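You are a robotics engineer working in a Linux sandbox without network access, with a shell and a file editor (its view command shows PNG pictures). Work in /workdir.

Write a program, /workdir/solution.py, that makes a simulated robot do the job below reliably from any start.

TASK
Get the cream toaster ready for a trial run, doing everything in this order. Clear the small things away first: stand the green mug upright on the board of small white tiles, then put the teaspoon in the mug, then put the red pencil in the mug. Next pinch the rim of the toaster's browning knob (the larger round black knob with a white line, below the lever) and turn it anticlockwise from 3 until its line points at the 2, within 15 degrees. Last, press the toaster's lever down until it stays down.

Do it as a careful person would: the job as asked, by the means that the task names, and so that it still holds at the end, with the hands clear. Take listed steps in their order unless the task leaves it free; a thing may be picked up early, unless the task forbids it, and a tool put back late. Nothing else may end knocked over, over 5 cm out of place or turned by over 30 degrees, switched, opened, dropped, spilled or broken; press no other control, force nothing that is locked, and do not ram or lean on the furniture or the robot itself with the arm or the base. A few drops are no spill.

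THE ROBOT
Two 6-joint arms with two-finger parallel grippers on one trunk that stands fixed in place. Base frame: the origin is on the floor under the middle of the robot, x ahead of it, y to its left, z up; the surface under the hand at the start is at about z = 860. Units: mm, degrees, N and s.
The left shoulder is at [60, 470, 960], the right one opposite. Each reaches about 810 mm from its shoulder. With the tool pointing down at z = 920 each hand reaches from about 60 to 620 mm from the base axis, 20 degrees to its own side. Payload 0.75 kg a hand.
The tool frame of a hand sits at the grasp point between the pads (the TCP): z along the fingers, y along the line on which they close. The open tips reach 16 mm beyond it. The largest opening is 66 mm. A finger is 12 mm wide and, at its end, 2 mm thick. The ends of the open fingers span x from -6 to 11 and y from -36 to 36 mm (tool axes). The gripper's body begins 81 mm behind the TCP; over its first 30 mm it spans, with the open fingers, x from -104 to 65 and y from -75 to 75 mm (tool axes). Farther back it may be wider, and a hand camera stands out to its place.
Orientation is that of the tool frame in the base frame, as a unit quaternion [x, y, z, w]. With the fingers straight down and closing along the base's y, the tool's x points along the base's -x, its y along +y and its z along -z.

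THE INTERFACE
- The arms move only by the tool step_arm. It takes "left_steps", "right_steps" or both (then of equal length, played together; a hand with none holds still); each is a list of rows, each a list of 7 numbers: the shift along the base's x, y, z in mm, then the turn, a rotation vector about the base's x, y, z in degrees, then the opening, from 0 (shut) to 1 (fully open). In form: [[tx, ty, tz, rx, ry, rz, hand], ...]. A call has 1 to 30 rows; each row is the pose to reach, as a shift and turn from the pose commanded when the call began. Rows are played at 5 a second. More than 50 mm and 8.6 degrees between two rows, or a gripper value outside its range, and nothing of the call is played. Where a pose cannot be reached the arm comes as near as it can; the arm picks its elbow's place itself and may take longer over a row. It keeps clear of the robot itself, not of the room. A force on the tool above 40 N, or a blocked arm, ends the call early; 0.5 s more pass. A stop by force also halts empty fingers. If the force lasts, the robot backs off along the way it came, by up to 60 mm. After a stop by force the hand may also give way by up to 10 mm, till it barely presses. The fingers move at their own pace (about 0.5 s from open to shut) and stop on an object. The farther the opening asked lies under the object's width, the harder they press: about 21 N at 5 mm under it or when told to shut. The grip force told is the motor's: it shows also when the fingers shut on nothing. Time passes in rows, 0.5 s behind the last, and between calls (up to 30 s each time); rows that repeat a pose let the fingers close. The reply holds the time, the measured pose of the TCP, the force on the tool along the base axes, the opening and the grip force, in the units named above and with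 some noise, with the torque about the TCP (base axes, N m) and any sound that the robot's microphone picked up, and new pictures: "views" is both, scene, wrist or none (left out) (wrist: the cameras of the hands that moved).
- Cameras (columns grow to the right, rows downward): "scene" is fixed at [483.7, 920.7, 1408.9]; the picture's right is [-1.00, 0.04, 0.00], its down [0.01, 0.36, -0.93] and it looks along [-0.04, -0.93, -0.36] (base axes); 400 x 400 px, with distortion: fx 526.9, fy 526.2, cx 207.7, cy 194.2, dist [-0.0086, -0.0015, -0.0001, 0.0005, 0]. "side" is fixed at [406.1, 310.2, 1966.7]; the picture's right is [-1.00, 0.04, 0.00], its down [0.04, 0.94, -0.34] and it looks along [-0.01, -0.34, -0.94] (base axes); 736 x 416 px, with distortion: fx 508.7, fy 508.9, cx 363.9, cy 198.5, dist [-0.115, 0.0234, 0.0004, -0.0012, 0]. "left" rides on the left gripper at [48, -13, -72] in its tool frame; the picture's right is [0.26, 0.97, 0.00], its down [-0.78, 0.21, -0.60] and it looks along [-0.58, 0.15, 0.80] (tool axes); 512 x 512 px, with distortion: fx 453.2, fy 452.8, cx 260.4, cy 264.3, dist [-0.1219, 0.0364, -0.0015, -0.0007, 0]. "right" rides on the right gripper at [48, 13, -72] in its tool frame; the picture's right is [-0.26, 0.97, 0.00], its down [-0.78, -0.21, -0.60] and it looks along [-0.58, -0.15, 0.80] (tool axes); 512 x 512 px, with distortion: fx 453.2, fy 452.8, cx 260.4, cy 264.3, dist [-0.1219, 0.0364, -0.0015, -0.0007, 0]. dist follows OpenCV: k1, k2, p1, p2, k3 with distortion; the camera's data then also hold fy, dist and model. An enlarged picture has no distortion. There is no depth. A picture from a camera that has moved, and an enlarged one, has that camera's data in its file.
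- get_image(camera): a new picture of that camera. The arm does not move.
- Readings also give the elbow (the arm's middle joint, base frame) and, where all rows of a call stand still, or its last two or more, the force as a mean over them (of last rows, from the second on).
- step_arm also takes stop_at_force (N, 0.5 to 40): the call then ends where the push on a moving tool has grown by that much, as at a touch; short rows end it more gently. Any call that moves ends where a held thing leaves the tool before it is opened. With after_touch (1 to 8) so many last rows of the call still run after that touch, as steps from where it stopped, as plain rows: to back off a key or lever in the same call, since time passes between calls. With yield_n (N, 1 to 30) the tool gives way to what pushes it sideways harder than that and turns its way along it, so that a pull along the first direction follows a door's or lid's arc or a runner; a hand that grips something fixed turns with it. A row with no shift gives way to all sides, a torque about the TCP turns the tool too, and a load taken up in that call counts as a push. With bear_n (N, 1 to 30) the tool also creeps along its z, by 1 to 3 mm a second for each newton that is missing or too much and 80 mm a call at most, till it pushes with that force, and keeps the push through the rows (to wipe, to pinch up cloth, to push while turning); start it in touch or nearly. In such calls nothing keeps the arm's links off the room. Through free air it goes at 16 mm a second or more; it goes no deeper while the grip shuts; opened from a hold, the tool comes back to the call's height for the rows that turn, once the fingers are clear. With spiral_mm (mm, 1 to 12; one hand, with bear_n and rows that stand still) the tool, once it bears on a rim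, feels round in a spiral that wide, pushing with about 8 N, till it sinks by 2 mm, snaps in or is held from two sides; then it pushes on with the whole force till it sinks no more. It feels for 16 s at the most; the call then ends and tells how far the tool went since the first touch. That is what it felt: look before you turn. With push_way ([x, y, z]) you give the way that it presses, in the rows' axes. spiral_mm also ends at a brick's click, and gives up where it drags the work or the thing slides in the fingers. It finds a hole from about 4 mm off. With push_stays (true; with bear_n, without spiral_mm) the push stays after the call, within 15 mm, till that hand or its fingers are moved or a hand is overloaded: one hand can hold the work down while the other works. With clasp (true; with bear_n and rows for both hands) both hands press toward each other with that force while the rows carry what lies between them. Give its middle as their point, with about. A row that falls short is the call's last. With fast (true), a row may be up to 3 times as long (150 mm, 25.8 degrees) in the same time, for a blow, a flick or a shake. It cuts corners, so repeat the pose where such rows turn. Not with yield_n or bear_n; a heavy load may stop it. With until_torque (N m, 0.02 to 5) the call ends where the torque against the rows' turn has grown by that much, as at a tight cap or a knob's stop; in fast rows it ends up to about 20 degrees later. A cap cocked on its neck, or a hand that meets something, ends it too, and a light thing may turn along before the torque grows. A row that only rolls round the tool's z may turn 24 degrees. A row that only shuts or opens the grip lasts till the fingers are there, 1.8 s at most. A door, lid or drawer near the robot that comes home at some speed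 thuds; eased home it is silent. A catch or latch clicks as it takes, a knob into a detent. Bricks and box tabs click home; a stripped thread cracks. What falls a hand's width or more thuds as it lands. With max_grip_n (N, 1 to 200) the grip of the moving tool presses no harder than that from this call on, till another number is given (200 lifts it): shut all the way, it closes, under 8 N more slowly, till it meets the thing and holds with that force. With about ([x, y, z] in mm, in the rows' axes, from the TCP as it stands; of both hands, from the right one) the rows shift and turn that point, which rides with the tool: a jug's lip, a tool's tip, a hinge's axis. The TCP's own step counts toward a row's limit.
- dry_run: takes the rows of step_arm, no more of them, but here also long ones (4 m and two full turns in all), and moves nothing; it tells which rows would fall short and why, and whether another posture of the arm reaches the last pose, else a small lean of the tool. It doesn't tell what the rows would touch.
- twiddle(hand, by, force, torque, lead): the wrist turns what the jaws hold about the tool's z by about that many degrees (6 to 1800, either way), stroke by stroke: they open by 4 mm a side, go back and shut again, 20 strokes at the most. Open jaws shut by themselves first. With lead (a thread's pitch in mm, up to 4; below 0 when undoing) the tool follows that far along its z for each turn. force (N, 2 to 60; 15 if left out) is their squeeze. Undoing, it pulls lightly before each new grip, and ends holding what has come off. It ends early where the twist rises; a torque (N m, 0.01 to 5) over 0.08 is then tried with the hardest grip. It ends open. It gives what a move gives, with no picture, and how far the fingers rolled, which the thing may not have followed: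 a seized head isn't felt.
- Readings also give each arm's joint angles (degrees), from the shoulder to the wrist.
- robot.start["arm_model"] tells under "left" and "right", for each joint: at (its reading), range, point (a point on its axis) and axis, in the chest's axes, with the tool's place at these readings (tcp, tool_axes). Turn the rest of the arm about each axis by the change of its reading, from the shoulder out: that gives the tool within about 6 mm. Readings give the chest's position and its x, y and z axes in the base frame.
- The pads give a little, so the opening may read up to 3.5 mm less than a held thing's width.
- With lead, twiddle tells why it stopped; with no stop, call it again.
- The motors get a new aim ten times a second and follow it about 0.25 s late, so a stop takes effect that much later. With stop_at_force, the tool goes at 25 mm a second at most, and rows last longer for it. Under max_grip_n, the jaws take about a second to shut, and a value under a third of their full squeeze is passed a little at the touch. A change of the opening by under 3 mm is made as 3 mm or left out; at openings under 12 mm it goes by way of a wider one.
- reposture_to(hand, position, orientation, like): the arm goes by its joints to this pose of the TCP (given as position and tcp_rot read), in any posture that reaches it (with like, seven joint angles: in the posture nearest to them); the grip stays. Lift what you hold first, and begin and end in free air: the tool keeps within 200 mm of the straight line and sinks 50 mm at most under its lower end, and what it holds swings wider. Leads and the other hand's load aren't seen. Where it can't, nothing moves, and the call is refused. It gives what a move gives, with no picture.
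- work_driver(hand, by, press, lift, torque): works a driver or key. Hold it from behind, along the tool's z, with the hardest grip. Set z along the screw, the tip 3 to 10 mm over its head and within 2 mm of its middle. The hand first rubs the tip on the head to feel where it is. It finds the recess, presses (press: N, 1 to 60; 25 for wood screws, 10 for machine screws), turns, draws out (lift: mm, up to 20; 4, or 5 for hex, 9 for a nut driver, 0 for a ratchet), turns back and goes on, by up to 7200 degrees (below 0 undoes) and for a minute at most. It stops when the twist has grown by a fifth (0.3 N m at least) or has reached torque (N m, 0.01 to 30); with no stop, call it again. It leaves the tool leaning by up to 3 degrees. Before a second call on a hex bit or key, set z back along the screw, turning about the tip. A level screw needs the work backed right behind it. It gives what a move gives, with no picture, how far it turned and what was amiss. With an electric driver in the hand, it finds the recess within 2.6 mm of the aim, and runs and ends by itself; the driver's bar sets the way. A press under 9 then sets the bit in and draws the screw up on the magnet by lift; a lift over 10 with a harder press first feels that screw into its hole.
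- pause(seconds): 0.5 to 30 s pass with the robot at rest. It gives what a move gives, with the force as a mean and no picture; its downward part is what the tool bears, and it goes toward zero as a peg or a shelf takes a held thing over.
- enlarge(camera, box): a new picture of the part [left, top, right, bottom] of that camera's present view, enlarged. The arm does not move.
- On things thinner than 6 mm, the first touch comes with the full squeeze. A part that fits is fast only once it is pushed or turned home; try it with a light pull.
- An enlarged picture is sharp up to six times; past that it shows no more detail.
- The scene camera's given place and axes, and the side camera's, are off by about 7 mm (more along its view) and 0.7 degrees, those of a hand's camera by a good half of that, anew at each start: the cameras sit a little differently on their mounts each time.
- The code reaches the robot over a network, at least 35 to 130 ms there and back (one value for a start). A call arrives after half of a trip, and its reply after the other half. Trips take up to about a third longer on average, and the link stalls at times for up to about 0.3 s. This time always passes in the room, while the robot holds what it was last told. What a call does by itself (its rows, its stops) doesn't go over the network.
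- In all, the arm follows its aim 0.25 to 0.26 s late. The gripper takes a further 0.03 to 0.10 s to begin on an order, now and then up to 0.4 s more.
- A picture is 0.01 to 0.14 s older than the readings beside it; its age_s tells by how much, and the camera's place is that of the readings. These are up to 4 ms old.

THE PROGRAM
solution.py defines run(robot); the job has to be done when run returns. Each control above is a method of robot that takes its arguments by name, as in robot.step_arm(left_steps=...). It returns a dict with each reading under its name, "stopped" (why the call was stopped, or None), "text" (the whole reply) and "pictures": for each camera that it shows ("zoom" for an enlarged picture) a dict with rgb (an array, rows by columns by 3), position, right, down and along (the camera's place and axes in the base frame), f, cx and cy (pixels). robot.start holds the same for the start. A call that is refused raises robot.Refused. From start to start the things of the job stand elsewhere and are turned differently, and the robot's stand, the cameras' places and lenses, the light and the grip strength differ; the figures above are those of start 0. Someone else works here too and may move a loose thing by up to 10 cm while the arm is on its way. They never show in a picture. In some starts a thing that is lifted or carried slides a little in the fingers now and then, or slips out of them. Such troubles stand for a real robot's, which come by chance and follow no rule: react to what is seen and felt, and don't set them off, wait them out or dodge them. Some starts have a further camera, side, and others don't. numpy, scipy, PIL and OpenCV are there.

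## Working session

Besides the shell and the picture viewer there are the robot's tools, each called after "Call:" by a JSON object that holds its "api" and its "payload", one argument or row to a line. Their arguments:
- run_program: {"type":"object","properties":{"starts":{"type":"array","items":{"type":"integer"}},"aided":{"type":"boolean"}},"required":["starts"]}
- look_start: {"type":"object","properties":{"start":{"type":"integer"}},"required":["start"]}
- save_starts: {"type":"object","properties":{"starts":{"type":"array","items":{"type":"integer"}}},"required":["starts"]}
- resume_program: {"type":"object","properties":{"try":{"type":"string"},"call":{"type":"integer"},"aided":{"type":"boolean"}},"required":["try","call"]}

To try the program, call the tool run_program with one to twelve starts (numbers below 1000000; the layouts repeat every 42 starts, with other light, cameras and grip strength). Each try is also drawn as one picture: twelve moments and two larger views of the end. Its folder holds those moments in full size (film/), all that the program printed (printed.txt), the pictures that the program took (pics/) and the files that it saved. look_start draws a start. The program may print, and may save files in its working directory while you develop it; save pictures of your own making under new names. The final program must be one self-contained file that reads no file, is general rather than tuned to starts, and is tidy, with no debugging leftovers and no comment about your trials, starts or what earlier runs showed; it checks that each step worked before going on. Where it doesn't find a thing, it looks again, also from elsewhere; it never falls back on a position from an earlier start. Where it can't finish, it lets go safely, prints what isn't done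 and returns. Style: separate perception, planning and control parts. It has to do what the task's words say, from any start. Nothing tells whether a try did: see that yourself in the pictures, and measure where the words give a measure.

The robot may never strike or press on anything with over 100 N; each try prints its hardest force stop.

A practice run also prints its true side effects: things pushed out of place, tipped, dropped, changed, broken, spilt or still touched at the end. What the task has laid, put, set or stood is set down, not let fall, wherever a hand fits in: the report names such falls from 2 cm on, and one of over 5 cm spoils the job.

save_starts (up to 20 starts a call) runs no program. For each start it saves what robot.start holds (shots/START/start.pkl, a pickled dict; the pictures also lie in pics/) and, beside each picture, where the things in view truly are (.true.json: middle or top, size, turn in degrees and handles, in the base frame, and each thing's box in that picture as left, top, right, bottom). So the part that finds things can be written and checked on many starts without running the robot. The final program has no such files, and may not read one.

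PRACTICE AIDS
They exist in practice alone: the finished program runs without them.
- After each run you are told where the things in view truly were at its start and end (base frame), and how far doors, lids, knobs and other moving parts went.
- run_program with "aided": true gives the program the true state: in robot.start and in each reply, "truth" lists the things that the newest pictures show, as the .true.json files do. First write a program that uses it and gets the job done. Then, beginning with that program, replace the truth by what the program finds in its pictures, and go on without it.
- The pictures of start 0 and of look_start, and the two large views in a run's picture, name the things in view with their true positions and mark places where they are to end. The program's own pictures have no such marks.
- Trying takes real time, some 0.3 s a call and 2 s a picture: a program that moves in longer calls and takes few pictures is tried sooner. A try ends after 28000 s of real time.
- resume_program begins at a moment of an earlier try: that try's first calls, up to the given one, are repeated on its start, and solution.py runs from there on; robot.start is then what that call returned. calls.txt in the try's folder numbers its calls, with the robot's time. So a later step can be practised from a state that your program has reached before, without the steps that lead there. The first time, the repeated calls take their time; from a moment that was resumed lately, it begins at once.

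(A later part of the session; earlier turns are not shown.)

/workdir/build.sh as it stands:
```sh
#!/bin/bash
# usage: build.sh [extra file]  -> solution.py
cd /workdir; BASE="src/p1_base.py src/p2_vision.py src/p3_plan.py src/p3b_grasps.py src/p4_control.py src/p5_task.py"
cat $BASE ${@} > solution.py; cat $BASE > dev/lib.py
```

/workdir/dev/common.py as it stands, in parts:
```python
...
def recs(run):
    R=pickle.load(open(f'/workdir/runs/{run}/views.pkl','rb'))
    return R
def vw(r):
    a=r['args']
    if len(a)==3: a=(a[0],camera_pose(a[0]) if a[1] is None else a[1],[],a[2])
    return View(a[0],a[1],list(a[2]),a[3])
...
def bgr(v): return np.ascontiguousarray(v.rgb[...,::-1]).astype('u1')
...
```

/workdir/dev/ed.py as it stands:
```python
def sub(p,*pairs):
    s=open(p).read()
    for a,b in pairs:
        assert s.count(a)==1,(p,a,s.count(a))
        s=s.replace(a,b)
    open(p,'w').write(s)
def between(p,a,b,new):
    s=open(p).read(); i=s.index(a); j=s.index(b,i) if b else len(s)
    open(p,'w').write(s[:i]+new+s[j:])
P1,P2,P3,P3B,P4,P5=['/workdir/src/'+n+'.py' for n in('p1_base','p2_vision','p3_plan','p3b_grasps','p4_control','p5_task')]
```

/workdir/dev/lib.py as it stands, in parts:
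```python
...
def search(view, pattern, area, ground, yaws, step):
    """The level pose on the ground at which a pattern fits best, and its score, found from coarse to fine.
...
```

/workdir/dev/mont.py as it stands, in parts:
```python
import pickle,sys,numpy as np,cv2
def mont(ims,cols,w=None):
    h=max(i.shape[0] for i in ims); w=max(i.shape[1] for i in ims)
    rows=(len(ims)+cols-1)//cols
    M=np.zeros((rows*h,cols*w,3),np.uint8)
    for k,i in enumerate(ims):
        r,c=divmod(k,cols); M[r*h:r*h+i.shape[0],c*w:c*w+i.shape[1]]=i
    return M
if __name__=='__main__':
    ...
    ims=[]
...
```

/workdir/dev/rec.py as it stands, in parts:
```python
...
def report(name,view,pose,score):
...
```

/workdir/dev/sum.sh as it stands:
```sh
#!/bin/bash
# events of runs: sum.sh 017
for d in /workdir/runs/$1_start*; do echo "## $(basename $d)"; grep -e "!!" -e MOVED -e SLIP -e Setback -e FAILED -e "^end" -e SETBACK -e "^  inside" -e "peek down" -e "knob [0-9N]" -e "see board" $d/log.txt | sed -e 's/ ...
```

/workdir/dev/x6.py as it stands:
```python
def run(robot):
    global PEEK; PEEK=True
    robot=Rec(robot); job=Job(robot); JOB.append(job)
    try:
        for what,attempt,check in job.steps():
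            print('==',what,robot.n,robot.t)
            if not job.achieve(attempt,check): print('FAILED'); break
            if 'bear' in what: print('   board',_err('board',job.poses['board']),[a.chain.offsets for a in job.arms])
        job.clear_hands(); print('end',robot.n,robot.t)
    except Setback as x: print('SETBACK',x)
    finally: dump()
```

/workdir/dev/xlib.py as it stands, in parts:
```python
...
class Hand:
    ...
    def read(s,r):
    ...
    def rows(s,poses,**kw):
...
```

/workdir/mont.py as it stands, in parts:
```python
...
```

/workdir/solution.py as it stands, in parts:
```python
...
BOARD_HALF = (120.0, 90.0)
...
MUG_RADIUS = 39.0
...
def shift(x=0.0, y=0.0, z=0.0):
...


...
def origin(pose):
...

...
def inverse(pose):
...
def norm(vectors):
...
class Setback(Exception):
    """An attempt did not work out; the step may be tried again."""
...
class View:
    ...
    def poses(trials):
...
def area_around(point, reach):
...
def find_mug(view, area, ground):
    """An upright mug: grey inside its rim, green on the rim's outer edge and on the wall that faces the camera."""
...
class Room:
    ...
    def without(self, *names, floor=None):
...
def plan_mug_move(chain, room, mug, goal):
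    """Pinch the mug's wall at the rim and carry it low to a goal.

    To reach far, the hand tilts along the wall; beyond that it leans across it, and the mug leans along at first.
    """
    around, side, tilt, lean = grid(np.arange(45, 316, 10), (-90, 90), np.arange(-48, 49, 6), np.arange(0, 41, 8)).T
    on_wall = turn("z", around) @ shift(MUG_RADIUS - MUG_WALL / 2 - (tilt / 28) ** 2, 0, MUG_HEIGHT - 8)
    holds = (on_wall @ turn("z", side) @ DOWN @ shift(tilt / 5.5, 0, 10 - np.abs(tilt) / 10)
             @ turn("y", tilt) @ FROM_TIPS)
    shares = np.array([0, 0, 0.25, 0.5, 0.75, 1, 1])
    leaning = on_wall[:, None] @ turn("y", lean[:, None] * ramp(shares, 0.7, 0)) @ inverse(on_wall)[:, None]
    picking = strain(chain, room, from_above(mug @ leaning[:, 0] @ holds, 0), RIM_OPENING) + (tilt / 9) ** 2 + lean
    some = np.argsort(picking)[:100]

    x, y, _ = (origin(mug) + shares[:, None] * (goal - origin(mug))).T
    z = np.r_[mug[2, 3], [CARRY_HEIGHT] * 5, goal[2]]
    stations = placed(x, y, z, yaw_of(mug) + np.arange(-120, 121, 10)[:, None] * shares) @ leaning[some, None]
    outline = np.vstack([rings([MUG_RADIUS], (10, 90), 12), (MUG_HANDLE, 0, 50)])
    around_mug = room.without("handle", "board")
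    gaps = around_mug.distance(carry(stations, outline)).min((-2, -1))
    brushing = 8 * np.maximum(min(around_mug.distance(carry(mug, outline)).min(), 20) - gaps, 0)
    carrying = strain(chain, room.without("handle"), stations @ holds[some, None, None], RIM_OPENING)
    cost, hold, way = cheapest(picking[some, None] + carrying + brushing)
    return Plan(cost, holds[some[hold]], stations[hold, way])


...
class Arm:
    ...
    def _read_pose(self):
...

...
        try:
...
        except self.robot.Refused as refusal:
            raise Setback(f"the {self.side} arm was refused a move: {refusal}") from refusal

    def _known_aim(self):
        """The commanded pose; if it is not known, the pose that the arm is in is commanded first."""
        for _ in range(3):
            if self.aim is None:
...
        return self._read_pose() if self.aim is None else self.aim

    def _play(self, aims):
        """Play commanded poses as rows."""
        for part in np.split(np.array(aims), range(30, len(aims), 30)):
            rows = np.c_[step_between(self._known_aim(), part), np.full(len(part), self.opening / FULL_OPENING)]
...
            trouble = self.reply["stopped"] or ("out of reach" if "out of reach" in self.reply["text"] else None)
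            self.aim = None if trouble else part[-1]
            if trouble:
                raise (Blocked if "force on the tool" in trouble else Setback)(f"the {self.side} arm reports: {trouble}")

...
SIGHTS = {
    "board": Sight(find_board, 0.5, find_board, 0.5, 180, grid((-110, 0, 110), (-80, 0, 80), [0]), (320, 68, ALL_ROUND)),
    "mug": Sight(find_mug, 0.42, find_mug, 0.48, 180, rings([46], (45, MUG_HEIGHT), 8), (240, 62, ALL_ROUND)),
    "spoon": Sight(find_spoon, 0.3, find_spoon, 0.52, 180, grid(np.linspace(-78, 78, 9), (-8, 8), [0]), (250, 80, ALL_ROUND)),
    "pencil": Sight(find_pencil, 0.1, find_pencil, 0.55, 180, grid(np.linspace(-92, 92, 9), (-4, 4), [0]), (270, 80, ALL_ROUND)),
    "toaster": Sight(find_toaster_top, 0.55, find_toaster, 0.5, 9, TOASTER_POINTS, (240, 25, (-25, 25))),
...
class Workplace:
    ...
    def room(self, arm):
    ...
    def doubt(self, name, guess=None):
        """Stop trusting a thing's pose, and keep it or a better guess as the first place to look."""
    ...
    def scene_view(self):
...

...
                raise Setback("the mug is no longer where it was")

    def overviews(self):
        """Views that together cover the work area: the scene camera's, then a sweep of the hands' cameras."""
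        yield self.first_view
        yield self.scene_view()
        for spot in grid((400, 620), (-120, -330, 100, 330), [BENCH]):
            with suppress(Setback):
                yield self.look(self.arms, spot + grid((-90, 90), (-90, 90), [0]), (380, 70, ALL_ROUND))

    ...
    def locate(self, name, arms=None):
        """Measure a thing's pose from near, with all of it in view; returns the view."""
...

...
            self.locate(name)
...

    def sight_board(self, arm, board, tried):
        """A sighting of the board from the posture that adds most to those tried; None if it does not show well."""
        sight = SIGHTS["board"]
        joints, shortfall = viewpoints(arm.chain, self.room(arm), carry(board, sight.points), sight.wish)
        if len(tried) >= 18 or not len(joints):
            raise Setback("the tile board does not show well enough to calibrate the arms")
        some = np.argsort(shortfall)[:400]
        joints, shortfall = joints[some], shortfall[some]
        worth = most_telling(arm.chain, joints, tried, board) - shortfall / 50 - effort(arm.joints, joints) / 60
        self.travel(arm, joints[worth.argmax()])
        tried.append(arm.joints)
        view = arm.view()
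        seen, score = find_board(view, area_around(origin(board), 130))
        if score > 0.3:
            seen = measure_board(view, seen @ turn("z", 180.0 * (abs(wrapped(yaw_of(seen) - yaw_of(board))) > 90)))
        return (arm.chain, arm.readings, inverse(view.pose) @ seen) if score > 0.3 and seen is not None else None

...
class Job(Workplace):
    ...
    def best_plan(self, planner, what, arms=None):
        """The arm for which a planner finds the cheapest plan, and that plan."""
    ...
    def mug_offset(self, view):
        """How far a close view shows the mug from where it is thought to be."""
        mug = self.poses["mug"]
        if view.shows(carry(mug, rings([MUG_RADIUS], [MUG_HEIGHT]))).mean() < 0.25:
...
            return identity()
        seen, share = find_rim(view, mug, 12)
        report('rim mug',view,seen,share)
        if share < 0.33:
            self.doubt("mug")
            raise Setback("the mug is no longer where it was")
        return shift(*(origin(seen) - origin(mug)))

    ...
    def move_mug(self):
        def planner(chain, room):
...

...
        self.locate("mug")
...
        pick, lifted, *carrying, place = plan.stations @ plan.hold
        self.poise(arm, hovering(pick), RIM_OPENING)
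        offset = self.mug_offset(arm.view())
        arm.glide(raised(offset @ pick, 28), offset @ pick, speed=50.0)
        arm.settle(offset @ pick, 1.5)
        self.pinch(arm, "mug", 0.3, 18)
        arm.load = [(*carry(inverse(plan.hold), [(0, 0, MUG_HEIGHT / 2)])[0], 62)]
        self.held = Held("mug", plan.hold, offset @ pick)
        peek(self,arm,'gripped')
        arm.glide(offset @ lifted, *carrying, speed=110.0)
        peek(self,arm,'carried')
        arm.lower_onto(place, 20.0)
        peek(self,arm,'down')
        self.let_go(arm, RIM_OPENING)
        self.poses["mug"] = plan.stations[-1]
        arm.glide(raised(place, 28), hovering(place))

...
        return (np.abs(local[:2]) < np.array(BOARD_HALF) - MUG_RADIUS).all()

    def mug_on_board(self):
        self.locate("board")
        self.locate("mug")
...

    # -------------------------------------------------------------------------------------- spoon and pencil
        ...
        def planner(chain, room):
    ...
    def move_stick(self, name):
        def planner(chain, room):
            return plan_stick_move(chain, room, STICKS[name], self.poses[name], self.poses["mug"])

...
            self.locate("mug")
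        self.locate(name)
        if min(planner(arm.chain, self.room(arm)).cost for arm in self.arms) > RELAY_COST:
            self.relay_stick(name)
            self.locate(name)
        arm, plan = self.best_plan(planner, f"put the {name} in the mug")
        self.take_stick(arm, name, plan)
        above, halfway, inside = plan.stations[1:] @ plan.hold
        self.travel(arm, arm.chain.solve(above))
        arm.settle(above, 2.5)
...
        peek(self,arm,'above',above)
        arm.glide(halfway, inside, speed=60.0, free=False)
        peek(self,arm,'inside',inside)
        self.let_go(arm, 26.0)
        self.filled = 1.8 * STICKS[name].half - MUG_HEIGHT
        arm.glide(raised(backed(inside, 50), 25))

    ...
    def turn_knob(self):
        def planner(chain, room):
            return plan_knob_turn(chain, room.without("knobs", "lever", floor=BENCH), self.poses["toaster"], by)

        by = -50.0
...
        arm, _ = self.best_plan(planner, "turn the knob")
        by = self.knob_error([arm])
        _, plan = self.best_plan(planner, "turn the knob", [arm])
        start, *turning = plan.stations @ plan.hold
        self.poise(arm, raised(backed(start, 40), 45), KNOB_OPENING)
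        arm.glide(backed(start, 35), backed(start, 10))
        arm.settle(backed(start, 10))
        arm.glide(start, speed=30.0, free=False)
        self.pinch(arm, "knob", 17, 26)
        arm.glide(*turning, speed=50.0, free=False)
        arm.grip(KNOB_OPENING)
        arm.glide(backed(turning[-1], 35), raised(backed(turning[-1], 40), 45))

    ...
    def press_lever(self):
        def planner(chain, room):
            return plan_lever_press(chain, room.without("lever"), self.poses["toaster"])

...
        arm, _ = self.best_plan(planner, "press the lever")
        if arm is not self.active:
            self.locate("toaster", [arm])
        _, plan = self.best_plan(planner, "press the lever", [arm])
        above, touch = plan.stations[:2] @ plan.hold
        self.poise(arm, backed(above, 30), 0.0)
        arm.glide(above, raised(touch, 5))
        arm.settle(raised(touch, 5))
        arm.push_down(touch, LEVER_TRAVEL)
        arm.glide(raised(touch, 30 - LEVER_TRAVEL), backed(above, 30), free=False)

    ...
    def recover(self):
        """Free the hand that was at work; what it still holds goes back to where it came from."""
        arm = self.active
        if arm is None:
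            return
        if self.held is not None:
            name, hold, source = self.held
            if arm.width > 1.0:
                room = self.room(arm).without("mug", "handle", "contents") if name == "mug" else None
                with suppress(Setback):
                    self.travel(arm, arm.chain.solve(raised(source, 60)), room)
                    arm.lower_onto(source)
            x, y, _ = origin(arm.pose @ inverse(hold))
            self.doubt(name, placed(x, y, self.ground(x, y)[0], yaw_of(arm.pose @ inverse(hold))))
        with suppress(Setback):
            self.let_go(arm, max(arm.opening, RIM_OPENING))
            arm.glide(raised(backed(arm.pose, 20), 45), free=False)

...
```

```bash
cd /workdir/dev && python - <<'E'
from ed import *
sub(P3B,('shift(tilt * np.abs(tilt) / 125, 0, 10 - np.abs(tilt) / 12)','shift(tilt / 5.5, 0, 10 - np.abs(tilt) / 10)'))
sub(P4,('''            self.reply = self.robot.step_arm(**{self.side + "_steps": rows.tolist()}, views="none")
''','''            self._call(self.robot.step_arm, views="none", **{self.side + "_steps": rows.tolist()})
'''))
between(P4,'    def _reposture(self','    def _play(','''    def _call(self, control, **arguments):
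        try:
            self.reply = control(**arguments)
        except self.robot.Refused as refusal:
            raise Setback(f"the {self.side} arm was refused a move: {refusal}") from refusal

    def _known_aim(self):
        """The commanded pose; if it is not known, the pose that the arm is in is commanded first."""
        for _ in range(3):
            if self.aim is None:
                pose, posture = self._read_pose(), list(self.reply[self.side + "_joint angles"])
                self._call(self.robot.reposture_to, hand=self.side, position=origin(pose).tolist(), like=posture,
                           orientation=Rotation.from_matrix(pose[:3, :3]).as_quat().tolist())
                self.aim = None if self.reply["stopped"] else pose
        return self._read_pose() if self.aim is None else self.aim

''')
between(P5,'    def confirm(self','    def overviews(','''    def confirm_mug(self):
        """Make sure that the scene camera does not show the mug elsewhere than it is thought to be."""
        view, place = self.scene_view(), origin(self.poses["mug"])
        elsewhere, best = find_mug(view, area_around(place, 130), self.ground)
        report('confirm mug',view,elsewhere,best)
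        if best > SIGHTS["mug"].hint and norm(origin(elsewhere) - place) > 22:
            if find_mug(view, area_around(place, 4), self.ground)[1] < 0.8 * best:
                self.poses["mug"] = elsewhere
                raise Setback("the mug is no longer where it was")

''')
s=open(P5).read().replace('self.confirm("mug")','self.confirm_mug()').replace('        self.confirm("board")\n',''); open(P5,'w').write(s)
sub(P5,('''    def sight_board(self''','''    def known(self, name):
        """A thing's pose, looked for only if it is in doubt."""
        if name not in self.poses:
            self.locate(name)
        return self.poses[name]

    def sight_board(self'''),
('''        self.locate("mug")
        mug, goal = self.poses["mug"], origin(self.poses["board"])
        arm, plan = self.best_plan(lambda chain, room: plan_mug_move(chain, room.without("mug"), mug, goal), "carry the mug")
''','''        def planner(chain, room):
            return plan_mug_move(chain, room.without("mug", "contents"), self.poses["mug"], goal)

        goal = origin(self.known("board"))
        self.locate("mug")
        arm, plan = self.best_plan(planner, "carry the mug")
'''),('''    def mug_on_board(self):
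        self.locate("mug")
        local = origin(inverse(self.poses["board"]) @ self.poses["mug"])
        return (np.abs(local[:2]) < np.array(BOARD_HALF) - MUG_RADIUS).all()
''','''    def mug_within_board(self):
        local = origin(inverse(self.known("board")) @ self.known("mug"))
        return (np.abs(local[:2]) < np.array(BOARD_HALF) - MUG_RADIUS).all()

    def mug_on_board(self):
        self.locate("board")
        self.locate("mug")
        return self.mug_within_board()
'''),('''        if "mug" not in self.poses:
            self.locate("mug")
        self.locate(name)
''','''        if not self.mug_within_board():
            self.move_mug()
            self.locate("mug")
        self.locate(name)
'''),('room = self.room(arm).without("mug", "handle") if name','room = self.room(arm).without("mug", "handle", "contents") if name'),
('''        by = -50.0
''','''        by = -50.0
        self.known("toaster")
'''),('''        arm, _ = self.best_plan(planner, "press the lever")
''','''        self.known("toaster")
        arm, _ = self.best_plan(planner, "press the lever")
'''))
E
cd ..; ./build.sh dev/rec.py dev/x6.py; python -c "import ast;ast.parse(open('solution.py').read())"; sed -i 's/-e "inside" -e "peek down" -e "knob \[0-9N\]" -e "peek carried"/-e "^  inside" -e "peek down" -e "knob [0-9N]" -e "see board"/; s/| cut -c1-170/| grep -v -e "MOVED spoon.*tilt [0-9][0-9]" | sed -e "s, hands.*,,; s,v[0-9]*[lr]* ,,; s, d[0-9]* el.*,," | cut -c1-170/' dev/sum.sh
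```

```text
(no output)
```

Call:
{"api": "run_program", "payload": {
  "starts": [8,12,15,21,27,32,39,22],
  "aided": true
}}

```text
start 8: the program ran to its end; ended at 304 s after 137 calls; force stops 0; side effects: none; picture: runs/019_start8/film.png
truly, at the start (base frame, mm): mug middle [520.0, 120.0, 907.0], turned 99.0 degrees; tile sample board middle [350.0, 250.0, 871.0], turned -90.0 degrees; teaspoon middle [406.0, -88.0, 867.0], turned -96.0 degrees; pencil middle [318.0, -232.0, 864.0], turned 57.0 degrees; toaster browning dial middle [481.0, -80.0, 898.0], turned to 100.0 degrees (shut 0.0, open 250.0); toaster lever middle [591.0, -50.0, 986.0], slid to -0.0 (shut 0.0, open 76.0); toaster cancel button middle [485.0, -20.0, 898.0], slid to -0.0 (shut 0.0, open 2.0); grout sponge middle [550.0, 250.0, 876.0]; toaster middle [622.0, -50.0, 955.0], turned -90.0 degrees
truly, at the end (base frame, mm): mug middle [361.0, 260.0, 930.0], turned 33.0 degrees; tile sample board middle [350.0, 250.0, 871.0], turned -90.0 degrees; teaspoon middle [461.0, -51.0, 867.0], turned -105.0 degrees; pencil middle [318.0, -232.0, 864.0], turned 57.0 degrees; toaster browning dial middle [481.0, -80.0, 898.0], turned to 100.0 degrees (shut 0.0, open 250.0); toaster lever middle [591.0, -50.0, 986.0], slid to -0.0 (shut 0.0, open 76.0); marked panel middle [350.0, 540.0, 875.0], turned -90.0 degrees; MDF panel middle [350.0, 830.0, 875.0], turned -90.0 degrees
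truly, parts that move: toaster browning dial turns from 0 (shut) to 250 (open) degrees: 100 at the start, 100 to 100 on the way, 100 at the end; toaster lever slides from 0 (shut) to 76 (open) mm: -0 at the start, -0 to -0 on the way, -0 at the end; toaster cancel button slides from 0 (shut) to 2 (open) mm: -0 at the start, -0 to -0 on the way, -0 at the end; vacuum lifter plunger slides from 0 (shut) to 20 (open) mm: -0 at the start, -0 to -0 on the way, -0 at the end; vacuum release button slides from 0 (shut) to 4 (open) mm: -0 at the start, -0 to -0 on the way, -0 at the end
FAILED
end 137 304.0

start 12: the program ran to its end; ended at 398 s after 189 calls; force stops 0; side effects: none; picture: runs/019_start12/film.png
truly, at the start (base frame, mm): mug middle [634.0, 171.0, 907.0], turned 87.0 degrees; tile sample board middle [420.0, 306.0, 871.0], turned -90.0 degrees; teaspoon middle [384.0, 81.0, 867.0], turned 94.0 degrees; pencil middle [475.0, -4.0, 864.0], turned -99.0 degrees; toaster browning dial middle [552.0, -24.0, 898.0], turned to 100.0 degrees (shut 0.0, open 250.0); toaster lever middle [661.0, 6.0, 986.0], slid to -0.0 (shut 0.0, open 76.0)
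truly, at the end (base frame, mm): mug middle [437.0, 311.0, 930.0], turned 25.0 degrees; tile sample board middle [420.0, 306.0, 871.0], turned -90.0 degrees; teaspoon middle [433.0, 285.0, 953.0], turned 132.0 degrees; pencil middle [438.0, 295.0, 961.0], turned -41.0 degrees; toaster browning dial middle [551.0, -24.0, 898.0], turned to 49.6 degrees (shut 0.0, open 250.0); toaster lever middle [661.0, 6.0, 911.0], slid to 75.4 (shut 0.0, open 76.0); marked panel middle [420.0, 596.0, 875.0], turned -90.0 degrees
truly, parts that move: toaster browning dial turns from 0 (shut) to 250 (open) degrees: 100 at the start, 49.4 to 100.5 on the way, 49.6 at the end; toaster lever slides from 0 (shut) to 76 (open) mm: -0 at the start, -0 to 75.9 on the way, 75.4 at the end; toaster cancel button slides from 0 (shut) to 2 (open) mm: -0 at the start, -0 to -0 on the way, -0 at the end; vacuum lifter plunger slides from 0 (shut) to 20 (open) mm: -0 at the start, -0 to -0 on the way, -0 at the end; vacuum release button slides from 0 (shut) to 4 (open) mm: -0 at the start, -0 to -0 on the way, -0 at the end
end 189 398.3

start 15: the program ran to its end; ended at 421 s after 194 calls; force stops 0; side effects: none; picture: runs/019_start15/film.png
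truly, at the start (base frame, mm): mug middle [636.0, 111.0, 907.0], turned 165.0 degrees; tile sample board middle [384.0, 250.0, 871.0], turned -90.0 degrees; teaspoon middle [343.0, -7.0, 867.0], turned -76.0 degrees; pencil middle [484.0, -121.0, 864.0], turned 103.0 degrees; toaster browning dial middle [515.0, -80.0, 898.0], turned to 100.0 degrees (shut 0.0, open 250.0); toaster lever middle [625.0, -50.0, 986.0], slid to -0.0 (shut 0.0, open 76.0); marked panel middle [384.0, 540.0, 875.0], turned -90.0 degrees; MDF panel middle [384.0, 830.0, 875.0], turned -90.0 degrees; toaster cancel button middle [519.0, -20.0, 898.0], slid to -0.0 (shut 0.0, open 2.0)
truly, at the end (base frame, mm): mug middle [392.0, 267.0, 930.0], turned 68.0 degrees; tile sample board middle [384.0, 250.0, 871.0], turned -90.0 degrees; teaspoon middle [388.0, 229.0, 953.0], turned 89.0 degrees; pencil middle [370.0, 239.0, 960.0], turned 48.0 degrees; toaster browning dial middle [516.0, -80.0, 898.0], turned to 50.1 degrees (shut 0.0, open 250.0); toaster lever middle [625.0, -50.0, 911.0], slid to 75.4 (shut 0.0, open 76.0); marked panel middle [384.0, 540.0, 875.0], turned -90.0 degrees; MDF panel middle [384.0, 830.0, 875.0], turned -90.0 degrees
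truly, parts that move: toaster browning dial turns from 0 (shut) to 250 (open) degrees: 100 at the start, 50.1 to 100.1 on the way, 50.1 at the end; toaster lever slides from 0 (shut) to 76 (open) mm: -0 at the start, -0 to 75.4 on the way, 75.4 at the end; toaster cancel button slides from 0 (shut) to 2 (open) mm: -0 at the start, -0 to -0 on the way, -0 at the end; vacuum lifter plunger slides from 0 (shut) to 20 (open) mm: -0 at the start, -0 to -0 on the way, -0 at the end; vacuum release button slides from 0 (shut) to 4 (open) mm: -0 at the start, -0 to -0 on the way, -0 at the end
end 194 420.6

start 21: the program ran to its end; ended at 555 s after 278 calls; force stops 0; side effects: none; picture: runs/019_start21/film.png
truly, at the start (base frame, mm): mug middle [648.0, 122.0, 907.0], turned 169.0 degrees; tile sample board middle [410.0, 272.0, 871.0], turned 95.0 degrees; teaspoon middle [406.0, 36.0, 867.0], turned 150.0 degrees; pencil middle [494.0, -209.0, 864.0], turned 41.0 degrees; toaster browning dial middle [573.0, -80.0, 898.0], turned to 100.0 degrees (shut 0.0, open 250.0); toaster lever middle [682.0, -50.0, 986.0], slid to -0.0 (shut 0.0, open 76.0); marked panel middle [441.0, 540.0, 875.0], turned -90.0 degrees; MDF panel middle [441.0, 830.0, 875.0], turned -90.0 degrees; toaster cancel button middle [576.0, -20.0, 898.0], slid to -0.0 (shut 0.0, open 2.0)
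truly, at the end (base frame, mm): mug middle [395.0, 267.0, 930.0], turned -161.0 degrees; tile sample board middle [410.0, 272.0, 871.0], turned 95.0 degrees; teaspoon middle [424.0, 250.0, 955.0], turned 120.0 degrees; pencil middle [398.0, 260.0, 961.0], turned -140.0 degrees; toaster browning dial middle [573.0, -80.0, 898.0], turned to 50.2 degrees (shut 0.0, open 250.0); toaster lever middle [682.0, -50.0, 911.0], slid to 75.4 (shut 0.0, open 76.0); marked panel middle [441.0, 540.0, 875.0], turned -90.0 degrees; MDF panel middle [441.0, 830.0, 875.0], turned -90.0 degrees
truly, parts that move: toaster browning dial turns from 0 (shut) to 250 (open) degrees: 100 at the start, 47.7 to 100.2 on the way, 50.2 at the end; toaster lever slides from 0 (shut) to 76 (open) mm: -0 at the start, -0 to 75.8 on the way, 75.4 at the end; toaster cancel button slides from 0 (shut) to 2 (open) mm: -0 at the start, -0 to -0 on the way, -0 at the end; vacuum lifter plunger slides from 0 (shut) to 20 (open) mm: -0 at the start, -0 to -0 on the way, -0 at the end; vacuum release button slides from 0 (shut) to 4 (open) mm: -0 at the start, -0 to -0 on the way, -0 at the end
end 278 555.3

start 27: the program ran to its end; ended at 541 s after 259 calls; force stops 2, the hardest at 40 N; side effects: none; picture: runs/019_start27/film.png
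truly, at the start (base frame, mm): mug middle [596.0, 19.0, 907.0], turned 159.0 degrees; tile sample board middle [438.0, 201.0, 871.0], turned -174.0 degrees; teaspoon middle [318.0, -87.0, 867.0], turned 77.0 degrees; pencil middle [367.0, -233.0, 864.0], turned -146.0 degrees; toaster browning dial middle [552.0, -171.0, 898.0], turned to 100.0 degrees (shut 0.0, open 250.0); toaster lever middle [661.0, -141.0, 986.0], slid to -0.0 (shut 0.0, open 76.0); marked panel middle [420.0, 449.0, 875.0], turned -90.0 degrees; toaster cancel button middle [555.0, -111.0, 898.0], slid to -0.0 (shut 0.0, open 2.0); MDF panel middle [420.0, 739.0, 875.0], turned -90.0 degrees; sanding block middle [620.0, 540.0, 875.0], turned -90.0 degrees
truly, at the end (base frame, mm): mug middle [352.0, 179.0, 930.0], turned -131.0 degrees; tile sample board middle [438.0, 201.0, 871.0], turned -174.0 degrees; teaspoon middle [364.0, 167.0, 955.0], turned 101.0 degrees; pencil middle [350.0, 178.0, 961.0], turned -124.0 degrees; toaster browning dial middle [552.0, -171.0, 898.0], turned to 49.8 degrees (shut 0.0, open 250.0); toaster lever middle [661.0, -141.0, 911.0], slid to 75.4 (shut 0.0, open 76.0); marked panel middle [420.0, 449.0, 875.0], turned -90.0 degrees
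truly, parts that move: toaster browning dial turns from 0 (shut) to 250 (open) degrees: 100 at the start, 49.6 to 100 on the way, 49.8 at the end; toaster lever slides from 0 (shut) to 76 (open) mm: -0 at the start, -0 to 76 on the way, 75.4 at the end; toaster cancel button slides from 0 (shut) to 2 (open) mm: -0 at the start, -0 to -0 on the way, -0 at the end; vacuum lifter plunger slides from 0 (shut) to 20 (open) mm: -0 at the start, -0 to -0 on the way, -0 at the end; vacuum release button slides from 0 (shut) to 4 (open) mm: -0 at the start, -0 to -0 on the way, -0 at the end
end 259 541.4

start 32: the program ran to its end; ended at 346 s after 184 calls; force stops 1, the hardest at 47 N; side effects: none; picture: runs/019_start32/film.png
truly, at the start (base frame, mm): mug middle [593.0, -63.0, 907.0], turned 169.0 degrees; tile sample board middle [411.0, 61.0, 871.0], turned -88.0 degrees; teaspoon middle [400.0, -157.0, 867.0], turned 104.0 degrees; pencil middle [486.0, -310.0, 864.0], turned 89.0 degrees; toaster browning dial middle [551.0, -280.0, 898.0], turned to 100.0 degrees (shut 0.0, open 250.0); toaster lever middle [661.0, -250.0, 986.0], slid to -0.0 (shut 0.0, open 76.0); marked panel middle [420.0, 340.0, 875.0], turned -90.0 degrees; MDF panel middle [420.0, 630.0, 875.0], turned -90.0 degrees; toaster cancel button middle [555.0, -220.0, 898.0], slid to -0.0 (shut 0.0, open 2.0); sanding block middle [620.0, 490.0, 875.0], turned -90.0 degrees
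truly, at the end (base frame, mm): mug middle [401.0, 58.0, 930.0], turned -163.0 degrees; tile sample board middle [411.0, 61.0, 871.0], turned -88.0 degrees; teaspoon middle [442.0, 64.0, 955.0], turned 179.0 degrees; pencil middle [436.0, 59.0, 960.0], turned 169.0 degrees; toaster browning dial middle [552.0, -281.0, 898.0], turned to 50.3 degrees (shut 0.0, open 250.0); toaster lever middle [661.0, -251.0, 911.0], slid to 75.4 (shut 0.0, open 76.0); marked panel middle [420.0, 340.0, 875.0], turned -90.0 degrees
truly, parts that move: toaster browning dial turns from 0 (shut) to 250 (open) degrees: 100 at the start, 50.3 to 100.2 on the way, 50.3 at the end; toaster lever slides from 0 (shut) to 76 (open) mm: -0 at the start, -0 to 76 on the way, 75.4 at the end; toaster cancel button slides from 0 (shut) to 2 (open) mm: -0 at the start, -0 to -0 on the way, -0 at the end; vacuum lifter plunger slides from 0 (shut) to 20 (open) mm: -0 at the start, -0 to -0 on the way, -0 at the end
end 184 346.3

start 39: the program ran to its end; ended at 345 s after 166 calls; force stops 1, the hardest at 43 N; side effects: none; picture: runs/019_start39/film.png
truly, at the start (base frame, mm): mug middle [622.0, -64.0, 907.0], turned -16.0 degrees; tile sample board middle [380.0, 16.0, 871.0], turned -71.0 degrees; teaspoon middle [355.0, -240.0, 867.0], turned 121.0 degrees; pencil middle [404.0, -395.0, 864.0], turned 40.0 degrees; toaster browning dial middle [552.0, -253.0, 898.0], turned to 100.0 degrees (shut 0.0, open 250.0); toaster lever middle [661.0, -223.0, 986.0], slid to -0.0 (shut 0.0, open 76.0); marked panel middle [420.0, 367.0, 875.0], turned -90.0 degrees; MDF panel middle [420.0, 657.0, 875.0], turned -90.0 degrees; toaster cancel button middle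 [555.0, -193.0, 898.0], slid to -0.0 (shut 0.0, open 2.0); sanding block middle [620.0, 490.0, 875.0], turned -90.0 degrees
truly, at the end (base frame, mm): mug middle [398.0, 23.0, 930.0], turned -8.0 degrees; tile sample board middle [380.0, 16.0, 871.0], turned -71.0 degrees; teaspoon middle [376.0, 47.0, 954.0], turned -87.0 degrees; pencil middle [372.0, 42.0, 960.0], turned -71.0 degrees; toaster browning dial middle [552.0, -253.0, 898.0], turned to 50.4 degrees (shut 0.0, open 250.0); toaster lever middle [661.0, -223.0, 911.0], slid to 75.4 (shut 0.0, open 76.0); MDF panel middle [420.0, 657.0, 875.0], turned -90.0 degrees; marked panel middle [420.0, 367.0, 875.0], turned -90.0 degrees
truly, parts that move: toaster browning dial turns from 0 (shut) to 250 (open) degrees: 100 at the start, 50.4 to 100 on the way, 50.4 at the end; toaster lever slides from 0 (shut) to 76 (open) mm: -0 at the start, -0 to 76 on the way, 75.4 at the end; toaster cancel button slides from 0 (shut) to 2 (open) mm: -0 at the start, -0 to -0 on the way, -0 at the end; vacuum lifter plunger slides from 0 (shut) to 20 (open) mm: -0 at the start, -0 to -0 on the way, -0 at the end; vacuum release button slides from 0 (shut) to 4 (open) mm: -0 at the start, -0 to -0 on the way, -0 at the end
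end 166 345.0

start 22: the program ran to its end; ended at 467 s after 243 calls; force stops 0; side effects: none; picture: runs/019_start22/film.png
truly, at the start (base frame, mm): mug middle [643.0, 125.0, 907.0], turned -146.0 degrees; tile sample board middle [401.0, 289.0, 871.0], turned 10.0 degrees; teaspoon middle [444.0, 7.0, 867.0], turned 103.0 degrees; pencil middle [405.0, -221.0, 864.0], turned -152.0 degrees; toaster browning dial middle [552.0, -69.0, 898.0], turned to 100.0 degrees (shut 0.0, open 250.0); toaster lever middle [661.0, -39.0, 986.0], slid to -0.0 (shut 0.0, open 76.0); toaster cancel button middle [555.0, -9.0, 898.0], slid to -0.0 (shut 0.0, open 2.0)
truly, at the end (base frame, mm): mug middle [321.0, 260.0, 930.0], turned -109.0 degrees; tile sample board middle [401.0, 289.0, 871.0], turned 10.0 degrees; teaspoon middle [321.0, 256.0, 953.0], turned 83.0 degrees; pencil middle [343.0, 268.0, 960.0], turned 141.0 degrees; toaster browning dial middle [552.0, -69.0, 898.0], turned to 49.6 degrees (shut 0.0, open 250.0); toaster lever middle [661.0, -39.0, 911.0], slid to 75.4 (shut 0.0, open 76.0); marked panel middle [420.0, 551.0, 875.0], turned -90.0 degrees; MDF panel middle [420.0, 841.0, 875.0], turned -90.0 degrees
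truly, parts that move: toaster browning dial turns from 0 (shut) to 250 (open) degrees: 100 at the start, 49.5 to 100 on the way, 49.6 at the end; toaster lever slides from 0 (shut) to 76 (open) mm: -0 at the start, -0 to 76 on the way, 75.4 at the end; toaster cancel button slides from 0 (shut) to 2 (open) mm: -0 at the start, -0 to -0 on the way, -0 at the end; vacuum lifter plunger slides from 0 (shut) to 20 (open) mm: -0 at the start, -0 to -0 on the way, -0 at the end; vacuum release button slides from 0 (shut) to 4 (open) mm: -0 at the start, -0 to -0 on the way, -0 at the end
end 243 466.5
```

```bash
cd /workdir; dev/sum.sh 019
```

```text
## 019_start12
 down w 5.7 inhand [-0.6 4.2 3. ] z [880, 981] tilt 3; see board 0.57; inside spoon 1 True; inside pencil 1 True; knob 102; knob 48;end 189 398.3;
## 019_start15
 down w 7.5 inhand [ 4.1 -7.3 -5.2] z [882, 979] tilt 1; see board 0.57; see board 0.63; inside spoon 0.9 True; inside pencil 0.24 True; inside pencil 0.98 True; knob 100; knob 50;end 194 420.6;
## 019_start21
 !! call 45 row 6 (left hand): SLIP; SLIP mug [676, 149.1, 1000.5] [('mug', [657, 123, 907], 0), ('teaspoon', [406, 36, 867], 0), ('pencil', [494, -209, 864], 0)];Setback: the left arm reports: stopped in row 6 (left hand): SLIP; see board 1.07; MOVED mug [657, 123, 907] [672, 109, 916] calls 60 61 tilt 35; down w 5.1 inhand [-2.1 1.5 5.1] z [882, 977] tilt 0; see board 0.56;Setback: the spoon is no longer where it was.; inside spoon 0.22 False; inside spoon 0.4 False; inside spoon 0.3 False; inside spoon 0.86 True; !! call 190 row 8 (left hand): SLIP; SLIP pencil [453.9, -16.8, 943.7] [('mug', [395, 267, 930], 0), ('teaspoon', [418, 248, 955], 72), ('pencil', [460, -58, 864], 18)];Setback: the left arm reports: stopped in row 8 (left hand): SLIP;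 inside pencil 0 False; inside pencil 0 False; inside pencil 0 False; inside pencil 0.1 True; inside pencil 1 True; knob 104; knob 52;end 278 555.3;
## 019_start22
 down w 5.7 inhand [0.9 2.7 5.6] z [876, 987] tilt 7; see board 0.64; see board 0.70; down w 4.6 inhand [-4.7 0.4 -1. ] z [882, 978] tilt 0; see board 0.63; inside spoon 1 True; inside pencil 1 True; knob 100; knob 48;end 243 466.5;
## 019_start27
 MOVED mug [596, 19, 907] [618, 21, 918] calls 48 49 tilt 23; down w 4.8 inhand [3.4 3.3 2.8] z [875, 988] tilt 8; see board 0.69; see board 0.47; see board 0.63; MOVED mug [445, 194, 930] [452, 193, 931] calls 76 77 tilt 1; down w 4.4 inhand [-4.5 -4.4 -0.6] z [882, 978] tilt 0; see board 0.53; see board 0.60; !! call 111 row 8 (right hand): SLIP; SLIP spoon [316.2, -134.4, 938.7] [('mug', [352, 179, 930], 0), ('teaspoon', [321, -100, 867], 13), ('pencil', [367, -233, 864], 0)];Setback: the right arm reports: stopped in row 8 (right hand): SLIP; inside spoon 0.13 False; inside spoon 0.26 False; inside spoon 0.36 False; inside spoon 0.56 True; !! call 160 row 1 (right hand): FORCE;Setback: the right arm reports: stopped in row 1 (right hand): FORCE; inside pencil 0 False; inside pencil 0 False; inside pencil 0 False; inside pencil 0.37 True; inside pencil 1 True; knob 100; knob 48; !! call 246 row 2 (right hand): FORCE;end 259 541.4;
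## 019_start32
 MOVED mug [593, -63, 907] [601, -54, 914] calls 40 41 tilt 14; down w 4.7 inhand [-4.4 1.6 7.9] z [880, 982] tilt 3; see board 0.53; !! call 76 row 1 (right hand): FORCE;Setback: the right arm reports: stopped in row 1 (right hand): FORCE; inside spoon 0.22 False; inside spoon 0.19 False; inside spoon 0.41 False; inside spoon 0.98 True; inside pencil 1 True; knob 100; knob 52;end 184 346.3;
## 019_start39
 MOVED mug [622, -64, 907] [638, -59, 929] calls 40 41 tilt 29; down w 4.9 inhand [-10. 1.8 8. ] z [880, 983] tilt 4; see board 0.65; inside spoon 1 True; !! call 94 row 1 (right hand): FORCE;Setback: the right arm reports: stopped in row 1 (right hand): FORCE; inside pencil 0 False; inside pencil 0 False; inside pencil 0 False; inside pencil 1 True; knob 100; knob 52;end 166 345;
## 019_start8
 down w 5 inhand [-4. 3.2 -1.5] z [881, 981] tilt 2; see board 0.63; see board 0.58;Setback: the spoon is no longer where it was.; inside spoon 0.21 False; inside spoon 0.27 False; inside spoon 0.25 False;Setback: no hand can reach to shift the spoon.; inside spoon 0.22 False; inside spoon 0.24 False; inside spoon 0.27 False;Setback: no hand can reach to shift the spoon.; inside spoon 0.26 False; inside spoon 0.29 False; inside spoon 0.18 False;Setback: no hand can reach to shift the spoon.; inside spoon 0.25 False; inside spoon 0.21 False; inside spoon 0.23 False;Setback: no hand can reach to shift the spoon.; inside spoon 0.14 False; inside spoon 0.2 False; inside spoon 0.17 False;FAILED;end 137 304;
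```

```bash
cd /workdir; grep -h "see board" runs/019_start{22,27}/log.txt; for s in 27 32 39; do grep -B3 "row 1 (right" runs/019_start$s/log.txt | head -4| cut -c1-150; done; grep -B2 -A3 "call 246" runs/019_start27/log.txt | cut -c1-130;  cd dev; python - <<'E'
from common import *
import re
ims=[]
for run in('019_start22','019_start27'):
    R=recs(run); i=int(re.search(r'see board v(\d+)',open(f'../runs/{run}/log.txt').read())[1]); v=vw(R[i]); ims+=[bgr(v),(np.dstack([v.cues['white'],v.cues['groove'],v.cues['groove']])*255).astype('u1')]
cv2.imwrite('/workdir/v/a.png',cv2.resize(mont(ims,4),None,fx=.6,fy=.6,interpolation=cv2.INTER_AREA))
E
```

```text
   see board v17l 0.64 d299 el74 [-78.6 -13.3   0.    0.4]
   see board v18l 0.70 d319 el59 [-79.7 -10.4   0.    0.7]
   see board v25l 0.63 d375 el55 [-0.8  2.1  0.   0.9]
   see board v17l 0.69 d288 el61 [-73.   -4.8   0.    0.2]
   see board v18l 0.47 d350 el50 [2.6 5.6 0.  0.8]
   see board v19l 0.63 d314 el66 [-73.3  -2.9   0.    0.6]
   see board v26l 0.53 d372 el53 [4.9 5.5 0.  0.4]
   see board v27l 0.60 d344 el65 [6.  3.4 0.  0.4]
  plan put the pencil in the mug right 49 tilt 20 lean 0 [ 40.  -3. 134.  -4.  29.   8.]
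    feel -3.0 2.7 -0.7
    feel -7.0 0.0 -0.7
   !! call 160 step_arm stopped in row 1 (right hand): the force on the tool passed its limit at 40 []
  plan put the spoon in the mug right 22 tilt 20 lean 0 [ 29.  20. 101.  24.  56. -88.]
    feel -3.0 2.2 -0.1
    feel -7.0 0.2 -0.3
   !! call 76 step_arm stopped in row 1 (right hand): the force on the tool passed its limit at 47 []
   see pencil v28r 0.96 d272 el79 [-4.1 -0.8  0.  -1.4]
  plan put the pencil in the mug right 30 tilt 20 lean 0 [ -1.  -8. 139.  22.  35. -56.]
    feel -3.0 0.4 0.4
   !! call 94 step_arm stopped in row 1 (right hand): the force on the tool passed its limit at 43 []
   push 45.0 3.5 33.6 [  1.3  -0.9 -48.5  -0.1  -0.2  -0.1] [9.1, 4.3, 21.4]
   push 48.5 3.6 35.5 [  1.2  -1.1 -52.1   0.1  -0.6  -0.2] [12.6, 4.6, 22.9]
   !! call 246 step_arm stopped in row 2 (right hand): the force on the tool passed its limit at 40 []
   push 52.1 20.4 10.7 [ -3.5  -0.5 -72.5  -0.9   1.4  -0. ] [5.3, 1.9, 1.1]
   push 72.5 1.2 33.3 [ -1.8   0.3 -73.7   0.3  -0.1  -0.1] [0.0, 2.3, 25.5]
   push 73.7 -0.2 39.0 [ -1.4   0.6 -73.5   0.5  -0.3  -0.2] [-2.8, 0.3, 26.8]
```

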